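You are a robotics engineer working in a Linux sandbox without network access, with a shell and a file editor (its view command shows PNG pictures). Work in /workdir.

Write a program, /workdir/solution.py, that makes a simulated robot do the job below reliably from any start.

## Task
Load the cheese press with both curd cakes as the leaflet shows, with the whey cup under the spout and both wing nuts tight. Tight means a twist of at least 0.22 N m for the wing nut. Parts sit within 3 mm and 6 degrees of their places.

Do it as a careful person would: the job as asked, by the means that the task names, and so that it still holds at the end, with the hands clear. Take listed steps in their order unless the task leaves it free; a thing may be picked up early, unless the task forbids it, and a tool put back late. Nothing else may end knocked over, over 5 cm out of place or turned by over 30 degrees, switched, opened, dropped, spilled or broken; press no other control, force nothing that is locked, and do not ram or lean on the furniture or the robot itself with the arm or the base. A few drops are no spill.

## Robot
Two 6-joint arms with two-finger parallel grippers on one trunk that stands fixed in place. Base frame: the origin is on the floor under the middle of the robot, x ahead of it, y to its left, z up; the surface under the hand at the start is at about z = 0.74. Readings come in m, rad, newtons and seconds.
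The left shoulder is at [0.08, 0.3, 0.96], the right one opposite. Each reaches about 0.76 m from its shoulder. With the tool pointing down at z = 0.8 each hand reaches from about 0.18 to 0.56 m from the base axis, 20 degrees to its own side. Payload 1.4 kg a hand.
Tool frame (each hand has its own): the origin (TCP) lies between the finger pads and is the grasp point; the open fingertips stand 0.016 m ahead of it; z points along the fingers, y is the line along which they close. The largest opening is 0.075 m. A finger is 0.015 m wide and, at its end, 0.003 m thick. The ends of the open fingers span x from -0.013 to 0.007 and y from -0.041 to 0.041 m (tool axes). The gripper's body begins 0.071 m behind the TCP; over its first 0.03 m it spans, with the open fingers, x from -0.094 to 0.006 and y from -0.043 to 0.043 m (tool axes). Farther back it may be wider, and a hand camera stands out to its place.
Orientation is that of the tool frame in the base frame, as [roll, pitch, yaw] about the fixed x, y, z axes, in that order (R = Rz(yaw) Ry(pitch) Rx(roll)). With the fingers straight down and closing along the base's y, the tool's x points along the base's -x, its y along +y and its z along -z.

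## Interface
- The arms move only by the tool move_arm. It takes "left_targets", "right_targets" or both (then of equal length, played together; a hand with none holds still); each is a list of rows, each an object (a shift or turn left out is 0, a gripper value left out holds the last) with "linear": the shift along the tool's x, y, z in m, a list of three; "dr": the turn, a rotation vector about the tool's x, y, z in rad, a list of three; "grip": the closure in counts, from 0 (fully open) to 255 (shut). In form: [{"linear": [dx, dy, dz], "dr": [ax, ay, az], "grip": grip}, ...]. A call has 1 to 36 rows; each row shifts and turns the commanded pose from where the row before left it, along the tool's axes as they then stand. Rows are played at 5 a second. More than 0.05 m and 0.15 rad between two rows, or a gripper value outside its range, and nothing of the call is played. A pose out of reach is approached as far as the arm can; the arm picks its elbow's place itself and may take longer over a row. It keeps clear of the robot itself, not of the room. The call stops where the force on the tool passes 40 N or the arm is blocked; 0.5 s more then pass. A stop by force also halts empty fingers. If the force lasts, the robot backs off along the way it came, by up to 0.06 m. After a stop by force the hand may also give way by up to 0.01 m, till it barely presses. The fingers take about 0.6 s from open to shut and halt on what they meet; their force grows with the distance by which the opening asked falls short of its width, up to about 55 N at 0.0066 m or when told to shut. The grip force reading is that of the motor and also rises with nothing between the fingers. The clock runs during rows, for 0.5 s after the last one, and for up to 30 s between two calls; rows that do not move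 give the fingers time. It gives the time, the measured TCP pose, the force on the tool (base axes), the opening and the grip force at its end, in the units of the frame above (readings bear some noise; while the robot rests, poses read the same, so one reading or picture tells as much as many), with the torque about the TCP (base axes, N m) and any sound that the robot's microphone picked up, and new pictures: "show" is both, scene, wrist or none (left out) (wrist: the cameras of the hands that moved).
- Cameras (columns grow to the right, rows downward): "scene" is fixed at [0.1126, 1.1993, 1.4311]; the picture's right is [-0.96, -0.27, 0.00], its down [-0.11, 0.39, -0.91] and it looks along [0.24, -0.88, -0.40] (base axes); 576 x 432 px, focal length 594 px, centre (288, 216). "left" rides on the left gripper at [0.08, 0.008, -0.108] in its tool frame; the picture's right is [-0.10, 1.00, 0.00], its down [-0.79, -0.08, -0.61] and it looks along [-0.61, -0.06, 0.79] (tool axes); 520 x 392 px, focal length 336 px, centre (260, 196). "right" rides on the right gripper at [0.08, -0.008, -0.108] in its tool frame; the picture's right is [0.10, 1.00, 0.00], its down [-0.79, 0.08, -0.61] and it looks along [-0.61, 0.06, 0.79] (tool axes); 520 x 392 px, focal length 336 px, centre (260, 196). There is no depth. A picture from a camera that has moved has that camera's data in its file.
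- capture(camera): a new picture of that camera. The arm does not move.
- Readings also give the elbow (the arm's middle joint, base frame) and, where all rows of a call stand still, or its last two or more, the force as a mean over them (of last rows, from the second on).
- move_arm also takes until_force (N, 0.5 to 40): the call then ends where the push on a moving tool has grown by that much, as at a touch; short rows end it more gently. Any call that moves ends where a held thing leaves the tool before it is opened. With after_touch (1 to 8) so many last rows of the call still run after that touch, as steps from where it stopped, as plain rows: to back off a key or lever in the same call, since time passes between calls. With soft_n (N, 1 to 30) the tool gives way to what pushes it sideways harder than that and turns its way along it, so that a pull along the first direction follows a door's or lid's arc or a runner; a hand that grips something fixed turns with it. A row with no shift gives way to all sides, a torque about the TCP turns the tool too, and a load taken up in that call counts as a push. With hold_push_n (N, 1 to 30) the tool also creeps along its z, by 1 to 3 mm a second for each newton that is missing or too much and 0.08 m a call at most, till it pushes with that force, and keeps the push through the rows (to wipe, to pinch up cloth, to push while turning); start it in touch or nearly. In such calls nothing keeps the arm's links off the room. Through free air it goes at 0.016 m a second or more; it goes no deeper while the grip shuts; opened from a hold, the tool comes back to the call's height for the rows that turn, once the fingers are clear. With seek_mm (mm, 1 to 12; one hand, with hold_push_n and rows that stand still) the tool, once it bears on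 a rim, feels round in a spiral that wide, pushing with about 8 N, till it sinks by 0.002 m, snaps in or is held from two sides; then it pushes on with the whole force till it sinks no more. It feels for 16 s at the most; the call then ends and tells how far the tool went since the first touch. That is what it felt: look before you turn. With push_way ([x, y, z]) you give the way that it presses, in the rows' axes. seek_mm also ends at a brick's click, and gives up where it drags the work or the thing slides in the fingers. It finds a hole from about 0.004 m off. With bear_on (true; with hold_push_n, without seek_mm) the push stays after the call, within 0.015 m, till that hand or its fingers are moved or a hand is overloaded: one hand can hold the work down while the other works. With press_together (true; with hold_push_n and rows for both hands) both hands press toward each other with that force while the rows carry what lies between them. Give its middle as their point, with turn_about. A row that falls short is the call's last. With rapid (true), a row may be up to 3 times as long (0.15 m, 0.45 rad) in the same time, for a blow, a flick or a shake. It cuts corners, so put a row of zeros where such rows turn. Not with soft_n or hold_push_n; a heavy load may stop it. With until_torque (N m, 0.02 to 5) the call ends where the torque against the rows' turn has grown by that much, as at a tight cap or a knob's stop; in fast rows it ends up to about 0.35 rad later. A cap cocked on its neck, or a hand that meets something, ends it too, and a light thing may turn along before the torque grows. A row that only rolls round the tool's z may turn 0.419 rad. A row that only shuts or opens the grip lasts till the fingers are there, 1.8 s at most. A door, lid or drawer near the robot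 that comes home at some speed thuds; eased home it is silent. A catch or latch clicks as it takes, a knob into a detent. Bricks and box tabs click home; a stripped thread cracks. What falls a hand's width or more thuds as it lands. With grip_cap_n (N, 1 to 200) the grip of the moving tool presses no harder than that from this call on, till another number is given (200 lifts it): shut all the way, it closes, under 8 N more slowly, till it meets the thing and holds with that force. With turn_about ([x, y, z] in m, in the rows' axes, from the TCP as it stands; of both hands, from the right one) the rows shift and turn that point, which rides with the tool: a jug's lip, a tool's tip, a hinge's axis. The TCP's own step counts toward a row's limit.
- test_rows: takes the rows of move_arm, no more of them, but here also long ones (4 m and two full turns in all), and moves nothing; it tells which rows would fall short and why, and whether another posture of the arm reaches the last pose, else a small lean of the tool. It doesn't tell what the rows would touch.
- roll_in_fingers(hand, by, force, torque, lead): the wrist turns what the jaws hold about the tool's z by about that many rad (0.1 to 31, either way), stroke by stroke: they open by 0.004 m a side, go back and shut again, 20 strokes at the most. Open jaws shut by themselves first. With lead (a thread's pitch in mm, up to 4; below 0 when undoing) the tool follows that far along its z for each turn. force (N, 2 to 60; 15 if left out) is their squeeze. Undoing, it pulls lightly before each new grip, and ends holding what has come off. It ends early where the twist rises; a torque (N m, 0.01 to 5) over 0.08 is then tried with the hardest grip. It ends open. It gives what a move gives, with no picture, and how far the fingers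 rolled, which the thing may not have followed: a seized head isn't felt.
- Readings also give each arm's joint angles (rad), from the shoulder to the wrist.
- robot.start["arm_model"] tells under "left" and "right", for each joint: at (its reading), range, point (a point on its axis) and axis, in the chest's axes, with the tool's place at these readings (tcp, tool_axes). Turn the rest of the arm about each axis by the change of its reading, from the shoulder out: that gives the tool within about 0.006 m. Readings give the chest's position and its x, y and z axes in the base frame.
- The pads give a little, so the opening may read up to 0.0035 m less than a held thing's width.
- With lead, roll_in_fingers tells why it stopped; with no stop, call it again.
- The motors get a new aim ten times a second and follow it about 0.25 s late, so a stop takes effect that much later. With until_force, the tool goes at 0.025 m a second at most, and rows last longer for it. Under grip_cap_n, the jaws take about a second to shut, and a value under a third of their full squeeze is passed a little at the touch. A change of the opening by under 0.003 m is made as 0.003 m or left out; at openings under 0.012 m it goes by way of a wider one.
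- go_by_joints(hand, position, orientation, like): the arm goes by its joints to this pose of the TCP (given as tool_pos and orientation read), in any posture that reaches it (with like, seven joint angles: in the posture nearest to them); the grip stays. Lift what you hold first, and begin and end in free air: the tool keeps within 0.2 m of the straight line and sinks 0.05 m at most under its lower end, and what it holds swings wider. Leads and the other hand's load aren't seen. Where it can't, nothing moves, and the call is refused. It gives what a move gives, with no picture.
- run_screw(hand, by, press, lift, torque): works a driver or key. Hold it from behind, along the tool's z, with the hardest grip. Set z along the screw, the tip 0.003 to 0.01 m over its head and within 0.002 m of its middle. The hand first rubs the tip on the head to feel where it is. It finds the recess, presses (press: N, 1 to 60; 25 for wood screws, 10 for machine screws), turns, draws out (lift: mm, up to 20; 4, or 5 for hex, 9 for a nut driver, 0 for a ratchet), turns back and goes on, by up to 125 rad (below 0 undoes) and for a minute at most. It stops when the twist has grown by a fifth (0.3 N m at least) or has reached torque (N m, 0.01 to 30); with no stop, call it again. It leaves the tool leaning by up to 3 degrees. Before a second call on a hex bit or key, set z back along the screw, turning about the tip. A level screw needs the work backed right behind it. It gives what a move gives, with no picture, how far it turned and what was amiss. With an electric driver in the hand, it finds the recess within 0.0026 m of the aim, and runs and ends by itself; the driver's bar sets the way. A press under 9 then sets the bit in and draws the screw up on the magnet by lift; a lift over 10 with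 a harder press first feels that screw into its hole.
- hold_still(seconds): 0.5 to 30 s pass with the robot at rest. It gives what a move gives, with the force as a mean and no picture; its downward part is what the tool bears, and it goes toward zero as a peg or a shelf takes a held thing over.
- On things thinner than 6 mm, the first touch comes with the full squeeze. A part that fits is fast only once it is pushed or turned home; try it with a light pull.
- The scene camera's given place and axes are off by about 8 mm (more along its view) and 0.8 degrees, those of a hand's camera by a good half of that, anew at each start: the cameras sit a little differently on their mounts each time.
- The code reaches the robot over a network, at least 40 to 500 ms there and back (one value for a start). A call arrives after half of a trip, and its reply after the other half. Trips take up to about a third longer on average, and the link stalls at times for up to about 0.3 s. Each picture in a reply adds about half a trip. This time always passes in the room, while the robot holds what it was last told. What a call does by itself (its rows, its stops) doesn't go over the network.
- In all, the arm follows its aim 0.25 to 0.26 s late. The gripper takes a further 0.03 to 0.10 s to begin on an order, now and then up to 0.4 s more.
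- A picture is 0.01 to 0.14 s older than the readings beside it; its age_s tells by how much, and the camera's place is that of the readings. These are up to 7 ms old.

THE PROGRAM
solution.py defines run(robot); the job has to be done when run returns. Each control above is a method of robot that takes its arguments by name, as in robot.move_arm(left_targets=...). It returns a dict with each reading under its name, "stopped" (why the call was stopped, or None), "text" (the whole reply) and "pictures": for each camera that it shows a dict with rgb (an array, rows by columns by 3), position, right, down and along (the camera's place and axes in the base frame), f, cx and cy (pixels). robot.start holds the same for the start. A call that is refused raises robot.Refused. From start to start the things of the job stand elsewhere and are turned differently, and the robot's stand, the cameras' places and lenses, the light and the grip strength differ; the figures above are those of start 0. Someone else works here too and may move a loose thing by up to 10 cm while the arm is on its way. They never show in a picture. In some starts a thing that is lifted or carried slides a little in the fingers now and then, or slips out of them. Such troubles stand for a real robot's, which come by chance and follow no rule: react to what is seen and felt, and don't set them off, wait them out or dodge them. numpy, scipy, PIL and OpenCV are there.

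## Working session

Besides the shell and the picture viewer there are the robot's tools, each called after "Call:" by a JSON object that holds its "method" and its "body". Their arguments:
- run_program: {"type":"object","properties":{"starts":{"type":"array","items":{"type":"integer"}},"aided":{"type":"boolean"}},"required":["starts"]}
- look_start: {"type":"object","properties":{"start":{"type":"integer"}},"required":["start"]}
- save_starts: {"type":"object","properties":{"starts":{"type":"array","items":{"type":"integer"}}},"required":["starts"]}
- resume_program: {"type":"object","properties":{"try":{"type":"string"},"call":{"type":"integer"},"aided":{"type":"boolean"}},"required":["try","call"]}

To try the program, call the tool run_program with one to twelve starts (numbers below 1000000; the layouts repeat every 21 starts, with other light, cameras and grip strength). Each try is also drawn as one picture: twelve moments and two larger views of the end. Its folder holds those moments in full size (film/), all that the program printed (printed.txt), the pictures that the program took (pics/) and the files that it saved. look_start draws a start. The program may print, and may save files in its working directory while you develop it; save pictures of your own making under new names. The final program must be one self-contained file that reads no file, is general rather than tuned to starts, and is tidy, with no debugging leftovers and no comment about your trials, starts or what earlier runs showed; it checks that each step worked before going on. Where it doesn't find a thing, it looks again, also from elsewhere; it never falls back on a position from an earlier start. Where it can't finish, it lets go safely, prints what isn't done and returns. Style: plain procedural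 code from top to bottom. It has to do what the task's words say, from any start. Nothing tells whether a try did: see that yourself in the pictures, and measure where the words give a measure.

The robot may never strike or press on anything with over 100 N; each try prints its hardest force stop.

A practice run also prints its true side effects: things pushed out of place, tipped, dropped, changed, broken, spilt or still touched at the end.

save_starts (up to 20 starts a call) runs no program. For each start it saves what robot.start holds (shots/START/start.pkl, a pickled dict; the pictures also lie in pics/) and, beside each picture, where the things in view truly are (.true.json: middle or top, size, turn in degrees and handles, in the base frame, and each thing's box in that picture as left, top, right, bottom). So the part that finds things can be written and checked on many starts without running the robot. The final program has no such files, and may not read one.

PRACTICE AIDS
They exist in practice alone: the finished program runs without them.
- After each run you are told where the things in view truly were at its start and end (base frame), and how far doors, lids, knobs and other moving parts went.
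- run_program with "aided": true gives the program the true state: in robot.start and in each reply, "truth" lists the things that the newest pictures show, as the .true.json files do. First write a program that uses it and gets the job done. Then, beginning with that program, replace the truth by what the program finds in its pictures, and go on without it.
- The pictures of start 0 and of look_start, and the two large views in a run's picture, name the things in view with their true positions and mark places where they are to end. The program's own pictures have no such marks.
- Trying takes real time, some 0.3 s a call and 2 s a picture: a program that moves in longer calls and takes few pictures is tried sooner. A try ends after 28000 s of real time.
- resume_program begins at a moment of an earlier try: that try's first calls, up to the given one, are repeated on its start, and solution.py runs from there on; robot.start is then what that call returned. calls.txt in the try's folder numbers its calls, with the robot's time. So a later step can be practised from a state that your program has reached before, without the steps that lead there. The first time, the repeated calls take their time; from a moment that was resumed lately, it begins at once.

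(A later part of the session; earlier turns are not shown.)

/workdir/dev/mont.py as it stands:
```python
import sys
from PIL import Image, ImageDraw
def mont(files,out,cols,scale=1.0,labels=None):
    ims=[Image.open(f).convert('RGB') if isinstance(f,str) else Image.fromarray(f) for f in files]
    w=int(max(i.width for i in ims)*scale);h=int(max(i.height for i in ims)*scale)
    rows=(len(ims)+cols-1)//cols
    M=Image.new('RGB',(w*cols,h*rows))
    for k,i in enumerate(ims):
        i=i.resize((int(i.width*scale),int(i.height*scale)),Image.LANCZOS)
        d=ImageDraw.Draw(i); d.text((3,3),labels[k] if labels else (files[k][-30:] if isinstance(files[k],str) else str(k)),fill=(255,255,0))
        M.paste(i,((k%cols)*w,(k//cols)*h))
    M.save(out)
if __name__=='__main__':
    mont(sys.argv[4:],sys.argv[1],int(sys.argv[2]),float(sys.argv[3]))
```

```bash
mkdir -p /workdir/dev/src; cd /workdir/dev/src; cat > 10_head.py <<'E'
"""Load the cheese press: cup, pan, moulds, cakes, followers, bar and wing nuts.

The hand cameras do all the measuring.  The edges of simple solid models are fitted to each
picture, and one Kalman filter keeps the places of the parts together with the errors of the
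arms and of the camera mounts.  Units are metres, radians and newtons.
"""
import heapq
from types import SimpleNamespace as Record

import cv2
import numpy as np
from numpy.linalg import inv, norm
from scipy.spatial import ConvexHull
from scipy.spatial.transform import Rotation

TABLE = 0.74
OPEN = 0.075
JOINTS = [0, 1, 3, 4, 5, 6]
UP = np.array([0.0, 0.0, 1.0])

world = Record()


class Trouble(Exception):
    """A step that did not work."""


# ---------------------------------------------------------------- rigid motions

def frame(position=(0, 0, 0), turn=(0, 0, 0)):
    pose = np.eye(4)
    pose[:3, :3] = Rotation.from_rotvec(turn).as_matrix()
    pose[:3, 3] = position
    return pose


def upright(x, y, z, yaw=0.0):
    return frame((x, y, z), (0, 0, yaw))


def leaning(position, heading, lean, spin=0.0):
    """Tool pose whose fingers lean from straight down toward the heading."""
    return (frame(position, (0, 0, heading)) @ frame(turn=(0, np.pi - lean, 0))
            @ frame(turn=(0, 0, spin)))


def shifted(pose, by):
    pose = np.array(pose)
    pose[..., :3, 3] += by
    return pose


def carry(pose, points):
    return points @ np.swapaxes(pose[..., :3, :3], -1, -2) + pose[..., None, :3, 3]


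def turn_of(matrix):
    return Rotation.from_matrix(matrix[..., :3, :3]).as_rotvec()


def yaw_of(pose):
    return np.arctan2(pose[1, 0], pose[0, 0])


def tilt_of(pose):
    return np.arccos(np.clip(pose[2, 2], -1, 1))


def wrapped(angle, period=2 * np.pi):
    return (angle + period / 2) % period - period / 2


def unit(vectors):
    return vectors / np.maximum(norm(vectors, axis=-1, keepdims=True), 1e-12)


def cross_matrix(v):
    return np.cross(np.eye(3), v)


def adjoint(pose):
    rot = pose[:3, :3]
    return np.block([[rot, cross_matrix(pose[:3, 3]) @ rot], [np.zeros((3, 3)), rot]])


E
cat > 20_shapes.py <<'E'
# ---------------------------------------------------------------- solid models

def block(corners, lines=()):
    """A convex solid, with the polylines of it that show in pictures."""
    corners = np.array(corners, float)
    hull = ConvexHull(corners)
    return Record(planes=np.unique(hull.equations.round(6), axis=0), faces=corners[hull.simplices],
                  lines=[np.array(line, float) for line in lines])


def box(x0, x1, y0, y1, z0, z1, shows='tsb'):
    """Shows its top, side and bottom edges as the letters say."""
    ring = [(x0, y0), (x1, y0), (x1, y1), (x0, y1), (x0, y0)]
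    top, bottom = [(x, y, z1) for x, y in ring], [(x, y, z0) for x, y in ring]
    lines = [top] * ('t' in shows) + [bottom] * ('b' in shows)
    return block(top + bottom, lines + list(zip(top[1:], bottom[1:])) * ('s' in shows))


def circle(x, y, radius, z, count=48):
    angle = np.linspace(0, 2 * np.pi, count + 1)
    return np.c_[x + radius * np.cos(angle), y + radius * np.sin(angle), z + 0 * angle]


def tube(x, y, inner, outer, z0, z1, shows='tsb'):
    """An upright tube; besides the letters of a box, i is its inner rim and f its inner foot."""
    rims = dict(t=(outer, z1), b=(outer, z0), i=(inner, z1), f=(inner, z0))
    return Record(size=(x, y, inner, outer, z0, z1), sides='s' in shows,
                  lines=[circle(x, y, *rims[key]) for key in shows if key in rims])


def along_lines(lines, step):
    """Evenly spaced points on polylines, and the directions there."""
    points, ways = [np.zeros((0, 3))], [np.zeros((0, 3))]
    for line in lines:
        legs = np.diff(line, axis=0)
        ends = np.r_[0, np.cumsum(norm(legs, axis=1))]
        count = max(1, round(ends[-1] / step))
        at = (np.arange(count) + 0.5) * ends[-1] / count
        leg = np.searchsorted(ends, at) - 1
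        points.append(line[leg] + unit(legs[leg]) * (at - ends[leg])[:, None])
        ways.append(unit(legs[leg]))
    return np.vstack(points), np.vstack(ways)


def skin_of(solid, step):
    """Points that cover the outside of a solid."""
    if hasattr(solid, 'size'):
        x, y, _, outer, z0, z1 = solid.size
        return np.vstack([circle(x, y, outer, z, int(6.3 * outer / step) + 4)
                          for z in np.linspace(z0, z1, int((z1 - z0) / step) + 2)])
    count = int(np.ptp(solid.faces, axis=1).max() / step) + 2
    mix = np.array([(a, b, count - a - b) for a in range(count + 1) for b in range(count + 1 - a)])
    points = np.vstack([solid.faces, mix @ solid.faces / count][1]).reshape(-1, 3)
    points = points[np.unique(np.round(points / step), axis=0, return_index=True)[1]]
    return np.vstack([points, np.unique(solid.faces.reshape(-1, 3), axis=0)])


def model(*solids, step=0.009):
    blocks = [s.planes for s in solids if hasattr(s, 'planes')]
    most = max([len(planes) for planes in blocks], default=1)
    points, ways = along_lines([line for s in solids for line in s.lines], 0.001)
    skin = np.vstack([skin_of(s, step) for s in solids])
    return Record(
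        planes=np.array([np.resize(planes, (most, 4)) for planes in blocks]).reshape(-1, most, 4),
        tubes=np.array([s.size for s in solids if hasattr(s, 'size')]).reshape(-1, 6),
        round=[s.size for s in solids if getattr(s, 'sides', False)],
        points=points, ways=ways, skin=skin, low=skin.min(0), high=skin.max(0))


def outline(shape, eye):
    """Edge points and their directions, with the sides of round solids as the eye sees them."""
    lines = []
    for x, y, _, outer, z0, z1 in shape.round:
        toward = np.arctan2(eye[1] - y, eye[0] - x)
        spread = np.arccos(min(1, outer / np.hypot(eye[0] - x, eye[1] - y)))
        for angle in (toward - spread, toward + spread):
            foot = (x + outer * np.cos(angle), y + outer * np.sin(angle))
            lines.append(np.array([(*foot, z0), (*foot, z1)]))
    points, ways = along_lines(lines, 0.001)
    return np.vstack([shape.points, points]), np.vstack([shape.ways, ways])


def covered(shape, points, eye, grow):
    """Which points the shape, grown a little, hides from the eye."""
    ray = eye - points
    normals, level = shape.planes[..., :3], shape.planes[..., 3] - grow
    rate = np.tensordot(ray, normals, (1, 2)) + 1e-12
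    cut = -(np.tensordot(points, normals, (1, 2)) + level) / rate
    inside = np.where(rate > 0, cut, 1).min(2, initial=1) - np.where(rate < 0, cut, 0).max(2, initial=0)

    x, y, inner, outer, z0, z1 = shape.tubes.T
    ends = (np.stack([z0 - grow, z1 + grow])[:, None] - points[:, 2:]) / (ray[:, 2:] + 1e-12)
    first, last = np.maximum(ends.min(0), 0), np.minimum(ends.max(0), 1)
    dx, dy = points[:, :1] - x, points[:, 1:2] - y
    flat = ray[:, :1] ** 2 + ray[:, 1:2] ** 2 + 1e-12
    nearest = -(dx * ray[:, :1] + dy * ray[:, 1:2]) / flat
    chords = []
    for radius in (outer + grow, np.maximum(inner - grow, 0) * (inner > 0)):
        half = np.sqrt(np.maximum(nearest ** 2 - (dx ** 2 + dy ** 2 - radius ** 2) / flat, 0))
        chords.append(np.maximum(np.minimum(last, nearest + half) - np.maximum(first, nearest - half), 0))
    return np.hstack([inside, chords[0] - chords[1]]).max(1) * norm(ray, axis=1) > 0.0003


def distance(shape, points):
    """Distance of points from the shape; negative inside."""
    to_blocks = (np.tensordot(points, shape.planes[..., :3], (1, 2)) + shape.planes[..., 3]).max(2)
    x, y, inner, outer, z0, z1 = shape.tubes.T
    radius = np.hypot(points[:, :1] - x, points[:, 1:2] - y)
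    side = np.maximum(radius - outer, np.where(inner > 0, inner - radius, -1))
    end = np.maximum(z0 - points[:, 2:], points[:, 2:] - z1)
    to_tubes = np.where(np.minimum(side, end) > 0, np.hypot(side, end), np.maximum(side, end))
    return np.hstack([to_blocks, to_tubes]).min(1)


E
cat > 25_parts.py <<'E'
# ---------------------------------------------------------------- the parts and the hand

BED = 0.060
ROD_Y = 0.100
ROD_TOP = 0.208
CUP_X = -0.0896
MOULD_Y = 0.040
SIDES = (1, -1)

PRESS = model(
    box(-0.1245, 0.062, -0.135, 0.135, 0, 0.0085, 'tb'),
    box(-0.058, 0.058, -0.125, 0.125, 0.0415, BED),
    tube(CUP_X, 0, 0.0255, 0.031, 0.0085, 0.0145, 'tbif'),
    *[box(-0.05, 0.05, s * 0.1 - 0.015, s * 0.1 + 0.015, 0.0085, 0.0415, '') for s in SIDES],
    *[tube(0, s * ROD_Y, 0, 0.004, BED, ROD_TOP, 'ts') for s in SIDES],
    *[tube(0, s * ROD_Y, 0, 0.0084, BED, BED + 0.001, 't') for s in SIDES],
    *[tube(a * x, s * y, 0, 0.0027, BED, BED + 0.0076, 'sb')
      for a in SIDES for s in SIDES for x, y in ((0.0487, 0.055), (0.027, 0.0876))])

PAN = model(
    box(-0.043, 0.043, -0.0823, 0.0823, 0, 0.002, 'b'),
    box(0.0414, 0.043, -0.0823, 0.0823, 0, 0.018, 't'),
    box(-0.074, -0.043, -0.0105, 0.0105, 0, 0.002, 'b'),
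    *[box(-0.043, 0.043, s * 0.0807, s * 0.0823, 0, 0.018, 't') for s in SIDES],
    *[box(-0.043, -0.0414, s * 0.0105, s * 0.0823, 0, 0.018, 't') for s in SIDES],
    *[box(-0.074, -0.043, s * 0.0089, s * 0.0105, 0, 0.011, 't') for s in SIDES],
    *[tube(0, s * MOULD_Y, 0.0305, 0.0334, 0.002, 0.005, 'ti') for s in SIDES])

SHAPES = dict(
    press=PRESS,
    pan=PAN,
    cup=model(tube(0, 0, 0.020, 0.022, 0, 0.044, 'tsbi'), tube(0, 0, 0, 0.020, 0, 0.003, '')),
    mould=model(tube(0, 0, 0.0275, 0.0295, 0, 0.070, 'tsbi'), tube(0, 0, 0, 0.0275, 0, 0.002, 't')),
    board=model(box(-0.085, 0.085, -0.045, 0.045, 0, 0.012)),
    cake=model(tube(0, 0, 0, 0.0255, 0.004, 0.041, 's'), tube(0, 0, 0, 0.023, 0, 0.045, 'tb')),
    follower=model(tube(0, 0, 0, 0.026, 0, 0.0115), tube(0, 0, 0, 0.011, 0.0115, 0.054)),
    bar=model(box(-0.12, 0.12, -0.016, 0.016, 0, 0.016),
              *[tube(s * ROD_Y, 0, 0, 0.0045, 0.0159, 0.016, 't') for s in SIDES]),
    nut=model(tube(0, 0, 0.004, 0.009, 0, 0.012, 'tsbi'),
              *[box(s * 0.009, s * 0.022, -0.002, 0.002, 0.004, 0.022) for s in SIDES]))

# A finger as (x, y, z) from its gripping face: its thick straight back and its thin slanted edge.
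FINGER_BACK = np.array([(6.5, 2.6, 15.5), (6.7, 3.0, 11.5), (6.7, 4.3, 6.5), (6.7, 6.2, -3.5),
                        (6.7, 7.8, -14.5), (6.7, 12.5, -24), (6.7, 15.5, -32.5),
                        (6.7, 18.4, -39.5), (6.7, 21.3, -45.5), (6.7, 24.7, -53.5)]) / 1000
FINGER_EDGE = np.array([(6.5, 0.2, 15.8), (-3, 0.2, 15.5), (-6.1, 0.1, 13.5), (-8.8, 0.1, 10.2),
                        (-14.6, 0, 4.5), (-19.5, 0.3, -1.8), (-25, 0.7, -7.5), (-32.4, 1, -16),
                        (-40, 1.5, -24.2), (-50, 2.2, -34.5)]) / 1000
FINGER_TIP = np.vstack([FINGER_BACK[:5], FINGER_EDGE[:8], [(0.0067, 0, -0.016), (-0.0324, 0.004, -0.016)]])
FINGER_ROOT = np.vstack([FINGER_BACK[4:], FINGER_EDGE[7:], [(0.0067, 0, -0.016), (0.0067, 0.002, -0.066),
                         (0.0067, 0.025, -0.066), (-0.088, 0.003, -0.066), (-0.088, 0.015, -0.066)]])
FINGERS = [model(block(FINGER_TIP * (1, s, 1), [FINGER_EDGE * (1, s, 1), FINGER_BACK * (1, s, 1)]),
                 block(FINGER_ROOT * (1, s, 1)), step=0.007) for s in SIDES]
PALM = model(box(-0.094, 0.006, -0.048, 0.048, -0.101, -0.064, ''),
             tube(-0.044, 0, 0, 0.032, -0.2, -0.101, ''),
             box(-0.145, -0.075, -0.032, 0.032, -0.205, -0.135, ''), step=0.018)
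CAMERA = model(box(0.068, 0.108, -0.024, 0.024, -0.138, -0.098, ''),
               box(-0.015, 0.07, -0.01, 0.01, -0.132, -0.112, ''), step=0.014)


E
cat > 30_arm.py <<'E'
# ---------------------------------------------------------------- arm kinematics

# An arm's unknowns in the filter: joint offsets, sag under gravity, what these two leave over
# in the present posture, the camera mount, and the lens (focal length and distortion).
OFFSET, SAG, PLAY, MOUNT, LENS = slice(0, 6), slice(6, 12), slice(12, 18), slice(18, 24), slice(24, 26)
PLAY_SPREAD = np.array([2, 2, 2.5, 3, 3, 3]) / 1000
ARM_SPREAD = np.r_[[0.025] * 6, 0, [0.04] * 4, 0, PLAY_SPREAD, 0.004, 0.004, 0.006, [0.008] * 3, 0.02, 0.02]


def add_unknowns(spread):
    """Make room in the filter; returns the indices of the new unknowns."""
    first = len(world.cov)
    world.cov = np.pad(world.cov, (0, len(spread)))
    world.cov[first:, first:] = np.diag(np.square(spread))
    return np.arange(first, len(world.cov))


def make_arm(name, side):
    given = world.reading['arm_model'][name]
    chest = np.array(world.reading['chest position'])
    axes = unit(np.array(given['axis'])[JOINTS])
    points = np.array(given['point'])[JOINTS] + chest
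    screws = np.zeros((6, 4, 4))
    screws[:, :3, :3] = [cross_matrix(axis) for axis in axes]
    screws[:, :3, 3] = np.cross(points, axes)
    along = unit(np.array([-0.6093, -0.0597 * side, 0.7907]))
    right = unit(np.array([-0.098 * side, 1, 0]))
    mount = frame((0.0808, 0.008 * side, -0.1082), turn_of(np.c_[right, np.cross(along, right), along]))
    at = np.array(given['at'])[JOINTS]
    return Record(
        name=name, side=side, base=points[0], axes=axes, points=points, screws=screws, at=at,
        zero=frame(np.array(given['tcp']) + chest, turn_of(np.array(given['tool_axes']).T)),
        limits=np.array(given['range'])[JOINTS].T, mount=mount, errors=np.zeros(len(ARM_SPREAD)),
        index=add_unknowns(ARM_SPREAD), q=at, aim=at, opening=OPEN, held=None,
        bias=np.array([0, -4, -4, 0, 0, 0]) / 1000, slack=np.array([7.5, 25, 16, 21, 16, 13]) / 1000)


def chain(arm, q):
    """Tool pose at joint angles, and the tool's shift and turn for each joint."""
    angle = (q - arm.at)[..., None, None]
    links = np.eye(4) + np.sin(angle) * arm.screws + (1 - np.cos(angle)) * (arm.screws @ arm.screws)
    for joint in range(1, 6):
        links[..., joint, :, :] = links[..., joint - 1, :, :] @ links[..., joint, :, :]
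    pose = links[..., 5, :, :] @ arm.zero
    axes = (links[..., :3, :3] @ arm.axes[..., None])[..., 0]
    points = (links[..., :3, :3] @ arm.points[..., None])[..., 0] + links[..., :3, 3]
    shifts = np.cross(axes, pose[..., None, :3, 3] - points)
    return pose, np.swapaxes(np.concatenate([shifts, axes], -1), -1, -2)


def gravity_levers(arm, q):
    pose, rates = chain(arm, q)
    middle = pose[..., :3, :3] @ (-0.044, 0, -0.12)
    return -rates[..., 2, :] - np.cross(np.swapaxes(rates[..., 3:, :], -1, -2), middle[..., None, :])[..., 2]


def joint_errors(arm, q):
    return arm.errors[OFFSET] + arm.errors[SAG] * gravity_levers(arm, q) + arm.errors[PLAY]


def joints_of(arm):
    """The true joint angles, as far as they are known."""
    return arm.q + joint_errors(arm, arm.q)


def tool_of(arm):
    return chain(arm, joints_of(arm))[0]


def mount_of(arm):
    return arm.mount @ frame(*arm.errors[MOUNT].reshape(2, 3))


def tool_twists(arm):
    """How the tool shifts and turns, in its own axes, with each unknown of the filter."""
    pose, rates = chain(arm, joints_of(arm))
    rates = np.kron(np.eye(2), pose[:3, :3].T) @ rates
    twists = np.zeros((6, len(world.cov)))
    twists[:, arm.index[:PLAY.stop]] = np.hstack([rates, rates * gravity_levers(arm, arm.q), rates])
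    return twists


def solve_joints(arm, poses, near=None):
    """Joint angles for tool poses, and how far each is from the nearest limit (< 0: no solution)."""
    poses = np.reshape(poses, (-1, 4, 4))
    if near is None:
        wrist = carry(poses, np.array([[-0.044, 0, -0.166]]))[:, 0] - arm.base
        near = np.tile([0, 0.4, 1.5, 0.6, 1.57, 0], (len(poses), 1))
        near[:, 0] = np.arctan2(wrist[:, 1], wrist[:, 0]) * arm.axes[0, 2]
    q = np.broadcast_to(near, (len(poses), 6)).copy()
    low, high = arm.limits + np.outer((0.26, 0), np.eye(6)[2])
    weight = np.array([1, 1, 1, 0.25, 0.25, 0.25])
    for _ in range(25):
        now, rates = chain(arm, q)
        miss = np.c_[poses[:, :3, 3] - now[:, :3, 3], turn_of(poses @ np.swapaxes(now * (1, 1, 1, 0), 1, 2))] * weight
        if np.abs(miss).max() < 1e-5:
            break
        rates = rates * weight[:, None]
        across = np.swapaxes(rates, 1, 2)
        step = np.linalg.solve(across @ rates + 2e-5 * np.eye(6), across @ miss[..., None])[..., 0]
        q = np.clip(q + step / np.maximum(1, np.abs(step).max(1, keepdims=True) / 0.4), low, high)
    room = np.minimum(q - low - (0, 0, 0.1, 0, 0, 0), high - q).min(1) - 0.06
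    return q, np.where(norm(miss, axis=1) < 3e-4, room, -1.0)


def take_reading(reading):
    """Note the joints and grips of a reply; a changed posture loosens what is known of the play."""
    world.reading = reading
    for arm in world.arms:
        q = np.array(reading[arm.name + '_joint angles'])[JOINTS]
        change = np.abs(q - arm.q)
        kept = np.exp(-norm(change) - 0.15 * np.minimum(change / 0.004, 1) ** 2)
        play = arm.index[PLAY]
        world.cov[play] *= kept[:, None]
        world.cov[:, play] *= kept
        world.cov[play, play] += (1 - kept ** 2) * PLAY_SPREAD ** 2
        arm.errors[PLAY] *= kept
        arm.q, arm.opening = q, reading[arm.name + '_grip_width']


# ---------------------------------------------------------------- things

def add_thing(kind, pose, spread):
    thing = Record(kind=kind, shape=SHAPES[kind], pose=pose, holder=None, index=add_unknowns(spread),
                   done=False)
    world.things.append(thing)
    return thing


def reset_thing(thing, pose, spread, holder=None):
    """Forget what was known: the pose is in the holder's tool frame, or in the base frame."""
    thing.pose, thing.holder = pose, holder
    world.cov[thing.index] = 0
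    world.cov[:, thing.index] = 0
    world.cov[np.ix_(thing.index, thing.index)] = np.diag(np.square(spread)) if np.ndim(spread) == 1 else spread


def place_of(thing):
    return tool_of(thing.holder) @ thing.pose if thing.holder else thing.pose


def thing_twists(thing):
    twists = np.zeros((6, len(world.cov)))
    twists[:, thing.index] = np.eye(6)
    return twists + adjoint(inv(thing.pose)) @ tool_twists(thing.holder) if thing.holder else twists


def hand_parts(opening):
    """The solids of a hand in its tool frame."""
    fingers = [(shape, frame((0, s * opening / 2, 0))) for shape, s in zip(FINGERS, SIDES)]
    return fingers + [(PALM, np.eye(4)), (CAMERA, np.eye(4))]


def correct(change):
    for arm in world.arms:
        arm.errors += change[arm.index]
    for thing in world.things:
        thing.pose = thing.pose @ frame(*change[thing.index].reshape(2, 3))


E
cat > 40_vision.py <<'E'
# ---------------------------------------------------------------- fitting models to pictures

MISFIT = np.diag(np.square([0.00015] * 3 + [0.001] * 3 + [0, 0]))
WAYS = 8


def make_view(arm, picture):
    """A picture with maps of its edges in eight directions: sharp, wider and widest."""
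    rgb = np.asarray(picture['rgb'], np.float32)
    soft = cv2.GaussianBlur(rgb, (0, 0), 0.9)
    gx, gy = cv2.Sobel(soft, -1, 1, 0, scale=0.125), cv2.Sobel(soft, -1, 0, 1, scale=0.125)
    xx, xy, yy = [(a * b).sum(2) for a, b in ((gx, gx), (gx, gy), (gy, gy))]
    maps = [[], [], []]
    for angle in np.arange(WAYS) * np.pi / WAYS:
        lead = float(np.cos(2 * angle)) * (xx - yy) + float(2 * np.sin(2 * angle)) * xy
        edge = np.maximum(lead / np.sqrt(xx + yy + 4) - 0.5, 0)
        edge /= edge + 5
        for level, size in zip(maps, (1, 3, 7)):
            level.append(cv2.GaussianBlur(cv2.dilate(edge, np.ones((size, size))), (0, 0), 0.3 + 0.35 * size))
    return Record(arm=arm, image=cv2.GaussianBlur(rgb, (0, 0), 0.6), maps=np.array(maps), focal=picture['f'],
                  centre=np.array([picture['cx'], picture['cy']]) - 0.5, size=np.array(rgb.shape[1::-1]),
                  camera=tool_of(arm) @ mount_of(arm), opening=arm.opening)


def project(view, points, lens):
    flat = points[..., :2] / np.maximum(points[..., 2:], 0.02)
    bulge = 1 + lens[0] + lens[1] * np.minimum((flat ** 2).sum(-1, keepdims=True), 1.5)
    return view.focal * flat * bulge + view.centre


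def in_picture(view, pixels, border):
    return ((pixels > border) & (pixels < view.size - 1 - border)).all(-1)


def image_edges(view, seen, points, ways, lens):
    """Pixels and normals of edge points, and how the pixels move with the pose and the lens."""
    nudges = np.eye(8) * 1e-6
    pixels = project(view, carry(seen, points), lens)
    tangent = unit(project(view, carry(seen, points + 1e-5 * ways), lens) - pixels)
    moved = points + nudges[:, None, :3] + np.cross(nudges[:, None, 3:6], points)
    rates = np.stack([project(view, p, lens + n[6:]) - pixels for p, n in zip(carry(seen, moved), nudges)], -1)
    return pixels, tangent[:, ::-1] * (-1, 1), rates / 1e-6


def blockers(view, apart_from):
    """All solids that may hide something, in the camera's frame, with a margin for each."""
    from_base = inv(view.camera)
    found = [(t.shape, from_base @ place_of(t), 0.0005) for t in world.things if t is not apart_from]
    for arm in world.arms:
        if arm is view.arm:
            found += [(shape, inv(mount_of(arm)) @ at, 0.001) for shape, at in hand_parts(view.opening)[:3]]
        else:
            found += [(shape, from_base @ tool_of(arm) @ at, 0.003) for shape, at in hand_parts(arm.opening)]
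    return found


def visible_edges(view, shape, seen, others):
    """Edge points of a shape that show in the view, a few pixels apart."""
    eye = inv(seen)[:3, 3]
    points, ways = outline(shape, eye)
    ahead = carry(seen, points)
    pixels = project(view, ahead, view.arm.errors[LENS])
    length = norm(project(view, carry(seen, points + 0.001 * ways), view.arm.errors[LENS]) - pixels, axis=1)
    keep = np.diff(np.floor(np.cumsum(length) / 4), prepend=0) > 0
    keep &= (ahead[:, 2] > 0.04) & in_picture(view, pixels, 4)
    keep[keep] = ~covered(shape, points[keep], eye, -0.0001)
    for other, at, margin in others:
        keep[keep] = ~covered(other, carry(inv(at), ahead[keep]), inv(at)[:3, 3], margin)
    return points[keep], ways[keep]


def way_index(normals):
    return np.round(np.arctan2(normals[:, 1], normals[:, 0]) * WAYS / np.pi).astype(int) % WAYS


def search_pose(view, pixels, normals, rates, prior):
    """Coarse fit: draw poses from the prior and close in on those whose edges meet the picture's."""
    chosen = np.linspace(0, len(pixels) - 1, min(len(pixels), 160)).astype(int)
    pixels, way, rates = pixels[chosen], way_index(normals[chosen]), rates[chosen]
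    values, vectors = np.linalg.eigh(prior)
    rates = rates @ (vectors * np.sqrt(np.maximum(values, 0)))
    random = np.random.default_rng(0)
    draws = 1.3 * random.normal(size=(2500, 8))
    for _ in range(6):
        scatter = np.sqrt(np.mean(np.var(draws[:100] @ rates.reshape(-1, 8).T, axis=0)))
        at = np.clip(np.round(pixels + np.tensordot(draws, rates, (1, 2))), 0, view.size - 1).astype(int)
        score = view.maps[int(scatter > 2.5) + int(scatter > 7), way, at[..., 1], at[..., 0]].mean(1)
        best = draws[np.argsort(0.004 * (draws ** 2).sum(1) - score)[:30]]
        draws = np.vstack([best[random.integers(0, 30, 700)], best])
        draws[:700] += 0.6 * random.normal(size=(700, 30)) @ (best - best.mean(0)) / np.sqrt(30)
    return vectors * np.sqrt(np.maximum(values, 0)) @ best[:5].mean(0)


def find_edges(view, pixels, normals, reach):
    """How far along its normal each point is from an edge, and how clear that edge is."""
    steps = np.arange(-reach - 1.5, reach + 1.6, 0.5)
    strip = 0
    for aside in (-1.3, 0, 1.3):
        at = pixels[:, None] + steps[:, None] * normals[:, None] + aside * normals[:, None, ::-1] * (1, -1)
        strip = strip + cv2.remap(view.image, at.astype(np.float32), None, cv2.INTER_CUBIC,
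                                  borderMode=cv2.BORDER_REPLICATE) / 3
    slope = norm(strip[:, 2:] - strip[:, :-2], axis=2)
    before, here, after = slope[:, :-2], slope[:, 1:-1], slope[:, 2:]
    clear = np.where((here >= before) & (here > after) & (here > 3), here / (here + 12), 0)
    offset = steps[2:-2] + 0.25 * (before - after) / np.minimum(before - 2 * here + after, -1e-6)
    best = (clear * np.exp(-2 * (steps[2:-2] / reach) ** 2)).argmax(1)[:, None]
    offset, clear = [np.take_along_axis(a, best, 1)[:, 0] for a in (offset, clear)]
    return np.where(clear > 0, offset, 0), clear


def fit_edges(view, shape, seen, prior, others):
    """Fit the pose of a shape in the camera's frame; None if too little of it is in view."""
    def posed(x):
        return seen @ frame(x[:3], x[3:6])

    lens, x = view.arm.errors[LENS], np.zeros(8)
    for stage, reach in enumerate((0, 4, 3, 2.5, 2, 2)):
        if stage in (0, 1, 3):
            points, ways = visible_edges(view, shape, posed(x), others)
            if len(points) < 12:
                return None
        pixels, normals, rates = image_edges(view, posed(x), points, ways, lens + x[6:])
        across = np.einsum('ni,nij->nj', normals, rates)
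        if stage == 0:
            if np.mean(across @ prior * across) * 8 > 1.5:
                x = search_pose(view, pixels, normals, rates, prior)
            continue
        offset, clear = find_edges(view, pixels, normals, reach)
        wanted, miss = offset + across @ x, offset
        for _ in range(4):
            weight = clear / (1 + (miss * 4 / reach) ** 2) ** 2
            info, pull = across.T * weight @ across, across.T * weight @ wanted
            x = prior @ np.linalg.solve(np.eye(8) + info @ prior, pull)
            miss = wanted - across @ x
    return Record(info=info, pull=pull, x=x, pose=posed(x), count=len(points), pixels=pixels,
                  share=np.mean(np.minimum(2 * clear, 1) * (np.abs(miss) < 1)),
                  surprise=np.sqrt(max(x @ (pull - info @ x), 0)))


def camera_twists(arm, seen, twists):
    """How the pose of something in a camera's frame, and the lens, change with each unknown."""
    camera = adjoint(inv(mount_of(arm))) @ tool_twists(arm)
    camera[:, arm.index[MOUNT]] += np.eye(6)
    return np.vstack([twists - adjoint(inv(seen)) @ camera, np.eye(len(world.cov))[arm.index[LENS]]])


def learn(fit, twists):
    """Kalman update from a fit."""
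    spread = twists @ world.cov
    gain = spread.T @ inv(np.eye(8) + fit.info @ (spread @ twists.T + MISFIT))
    world.cov -= gain @ fit.info @ spread
    world.cov = (world.cov + world.cov.T) / 2
    correct(gain @ fit.pull)


def measure(view, thing, least=0.45):
    """Update the filter from one thing in a view; gives the share of its edges that was found."""
    view.camera = tool_of(view.arm) @ mount_of(view.arm)
    seen = inv(view.camera) @ place_of(thing)
    twists = camera_twists(view.arm, seen, thing_twists(thing))
    fit = fit_edges(view, thing.shape, seen, twists @ world.cov @ twists.T + MISFIT, blockers(view, thing))
    if fit is None:
        return None
    if fit.share >= least:
        learn(fit, twists)
    return fit.share


def measure_fingers(view):
    """The camera's mount follows from where the open fingers show."""
    arm = view.arm
    lines = [line * (1, s, 1) + (0, s * view.opening / 2, 0) for s in SIDES for line in (FINGER_EDGE[1:], FINGER_BACK)]
    shape = model(block(np.eye(4, 3) * 0.001, lines))
    seen = inv(mount_of(arm))
    twists = camera_twists(arm, seen, tool_twists(arm))
    fit = fit_edges(view, shape, seen, twists @ world.cov @ twists.T + MISFIT, [])
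    if fit is None or fit.share < 0.45:
        return False
    learn(fit, twists)
    return True


E
cat > ../build.sh <<'E'
#!/bin/sh
cat /workdir/dev/src/*.py > /workdir/dev/press.py
E
chmod +x ../build.sh; ../build.sh; cd ..; cat > dv.py <<'E'
# development helpers
import sys,pickle,time; sys.path.insert(0,'/workdir/dev')
import press as P
from press import *
from mont import mont
np.set_printoptions(precision=2,suppress=True,linewidth=170)
def init(start):
    world.__dict__.clear(); world.reading=start; world.cov=np.zeros((0,0)); world.things=[]
    world.arms=[make_arm('left',1),make_arm('right',-1)]; take_reading(start)
def dots(rgb,sets,s=2,box=None):
    im=cv2.resize(np.ascontiguousarray(np.clip(rgb,0,255).astype(np.uint8)),None,fx=s,fy=s,interpolation=cv2.INTER_CUBIC)
    for uv,col in sets:
        for u,v in uv:
            if abs(u)<2000 and abs(v)<2000: cv2.circle(im,(int(((u+.5)*s-.5)*16),int(((v+.5)*s-.5)*16)),14,col,-1,cv2.LINE_AA,4)
    return im if box is None else im[box[1]*s:box[3]*s,box[0]*s:box[2]*s]
def overlay_sets(view):
    view.camera=tool_of(view.arm)@mount_of(view.arm);sets=[];lens=view.arm.errors[LENS]
    for t in world.things:
        seen=inv(view.camera)@place_of(t);p,w=visible_edges(view,t.shape,seen,blockers(view,t))
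        sets.append((project(view,carry(seen,p),lens),(0,255,0) if t.holder else (255,0,0)))
    for sh,at in hand_parts(view.opening)[:2]:
        sets.append((project(view,carry(inv(mount_of(view.arm))@at,sh.points[::3]),lens),(255,255,0)))
    return sets
def overlay(view,s=2): return dots(view.image,overlay_sets(view),s)
E
cat > t_fing.py <<'E'
from dv import *
import glob
E=[];ims=[]
for s in range(24):
    d=pickle.load(open(f'/workdir/shots/{s}/start.pkl','rb'));init(d)
    for a in world.arms:
        t=time.time();v=make_view(a,d['pictures'][a.name]);t1=time.time()
        ok=measure_fingers(v);ok=measure_fingers(v)
        D=mount_of(a)@inv(a.mount)
        tip=carry(inv(D),np.array([[0,0,0.01]]))[0]-(0,0,.01)
        E.append(np.r_[tip*1e3,turn_of(D)*1e3,a.errors[LENS]*100]);print(s,a.name,ok,E[-1],round(t1-t,2),round(time.time()-t1,2))
        ims.append(overlay(v)[250:])
E=np.array(E);print(E[::2].mean(0),E[1::2].mean(0),E.std(0),sep='\n')
mont(ims[:8],'m.png',2,0.9)
E
python3 t_fing.py
```

```text
0 left True [ 3.82  0.31 -9.22 -0.63  6.48 -1.6   1.31  1.19] 0.07 0.05
0 right True [ 0.73 -2.8   1.31 -1.03  2.66  1.18  0.24  0.48] 0.06 0.05
1 left True [ 2.03  2.34 -2.81 -0.82  2.51  0.03  0.79  0.62] 0.04 0.05
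1 right True [-0.06 -1.66  0.48  5.12  2.41 -3.76  0.12  0.71] 0.03 0.04
2 left True [ 2.28  2.13 -4.4  -2.16  6.6   2.17  0.24  1.24] 0.05 0.04
2 right True [-0.3  -5.3   2.03  0.96  4.75 -3.77 -0.5   0.73] 0.04 0.04
3 left True [-1.67 -0.14 -4.88 -6.19  6.61  0.34  0.16  0.79] 0.03 0.04
3 right True [ 6.64  2.46 -5.63 -2.86  1.09  0.65  1.84  0.85] 0.04 0.04
4 left True [-2.42 -0.46  0.36  1.24  3.99 -6.23 -0.28  0.41] 0.03 0.04
4 right True [ 7.83  0.17 -6.75  5.86  0.72 -0.52  1.25  0.37] 0.03 0.04
5 left True [ 3.02  2.06 -0.27 -2.61  5.22 -1.64 -0.28  0.94] 0.04 0.04
5 right True [ 3.98 -2.33 -2.69  0.27  4.81  1.44  0.66  0.86] 0.03 0.04
6 left True [-2.76  0.55  0.45  5.15  6.08 -6.97 -0.28  0.66] 0.03 0.04
6 right True [-2.11 -1.57  3.55  4.09  5.23 -1.12 -1.25  0.82] 0.04 0.04
7 left True [-6.44 -2.42  4.53 -4.79 -0.66  0.28 -0.71 -0.01] 0.03 0.04
7 right True [-8.91 -1.54  1.86 10.64  3.61 -8.26 -1.02  0.34] 0.03 0.04
8 left True [ 3.44  1.28  5.41  5.42  0.27 -4.73 -0.39  0.15] 0.04 0.04
8 right True [ 3.91 -2.38 -5.26 -5.64  4.94  4.34  1.12  0.5 ] 0.03 0.04
9 left True [-7.89  1.35  5.2  -8.4   1.72  3.08 -1.1   0.  ] 0.03 0.04
9 right True [-3.97  0.35  6.95  6.75  2.67 -1.42 -1.59  0.28] 0.04 0.04
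10 left True [-2.23 -0.19 -2.88 -0.1   5.48 -1.75  0.13  0.38] 0.03 0.04
10 right True [-0.32 -1.23 -1.71  2.74  4.25 -0.8   0.38  0.52] 0.04 0.04
11 left True [-3.03  3.14  4.37 -3.18  4.04  1.2  -0.82  0.72] 0.04 0.04
11 right True [-2.   -5.91 -5.62  4.92  6.36 -3.28  0.38  1.33] 0.03 0.04
12 left True [-3.07  1.39  0.81  2.33  6.49 -2.81 -0.54  0.76] 0.03 0.04
12 right True [ 5.21  1.3   4.06 -1.67  0.49  4.48  0.06  0.15] 0.04 0.04
13 left True [-5.74 -0.41  2.42 -6.09  2.81  3.31 -0.6   0.2 ] 0.03 0.04
13 right True [-3.92 -1.14 -1.97  7.05  3.71 -4.74  0.31  0.77] 0.03 0.04
14 left True [ 1.26 -0.24  2.05 -1.38  0.39 -2.27  0.19  0.16] 0.04 0.04
14 right True [ 0.42 -3.3  -3.32 -1.48  2.22  2.71  0.73  0.4 ] 0.03 0.04
15 left True [-2.17  0.67  2.15 -5.76  3.4   3.23 -0.43  0.65] 0.03 0.04
15 right True [-1.64 -1.42  2.57 -4.76  8.12  4.32 -0.93  1.07] 0.05 0.04
16 left True [ 3.92  3.62  2.   -1.92  0.68  1.38  0.43  0.34] 0.03 0.04
16 right True [ 6.06  2.23  1.83  2.84  1.53 -2.49  0.14  0.64] 0.03 0.04
17 left True [ 5.87  2.43 -8.19  6.02  5.35 -3.76  1.44  0.97] 0.04 0.04
17 right True [ 9.52 -2.94 -5.75  1.57  3.46  1.21  1.52  0.71] 0.03 0.04
18 left True [ 2.31  1.68 -5.16 -7.29  3.83  4.71  0.64  1.  ] 0.03 0.05
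18 right True [ 4.05 -0.03 -9.74  5.72  6.3  -0.61  1.15  1.18] 0.04 0.04
19 left True [-2.45 -1.5  -1.57 -1.16  7.42 -1.64 -0.27  0.99] 0.03 0.04
19 right True [-0.76  0.4   1.4   1.36  2.96  3.29 -0.15  0.33] 0.03 0.04
20 left True [ 1.74  2.04 -0.48 -2.63  2.97  1.08  0.19  0.69] 0.04 0.05
20 right True [-0.96 -1.2  -0.68 -3.3   5.71  1.16 -0.1   1.06] 0.04 0.05
21 left True [ 2.9  -6.78  2.03 -3.52  3.28 -6.76 -0.08 -0.18] 0.04 0.05
21 right True [-0.94  4.09  0.87  3.    2.99  2.89 -0.08  0.39] 0.05 0.05
22 left True [-2.9   1.14  1.6  -8.19  5.59  3.2  -0.7   0.76] 0.04 0.05
22 right True [-2.63  1.73 -1.61  6.91  3.89 -4.22  0.27  0.54] 0.04 0.04
23 left True [ 4.75 -2.6  -0.61 -0.96  5.05 -2.67 -0.15  0.7 ] 0.04 0.05
23 right True [-0.17  2.07  2.79  7.48  5.83 -1.63 -0.75  0.73] 0.04 0.05
[-0.23  0.48 -0.3  -1.98  3.98 -0.79 -0.05  0.59]
[ 0.82 -0.83 -0.88  2.36  3.78 -0.37  0.16  0.66]
[4.   2.37 3.94 4.62 2.08 3.26 0.76 0.34]
```

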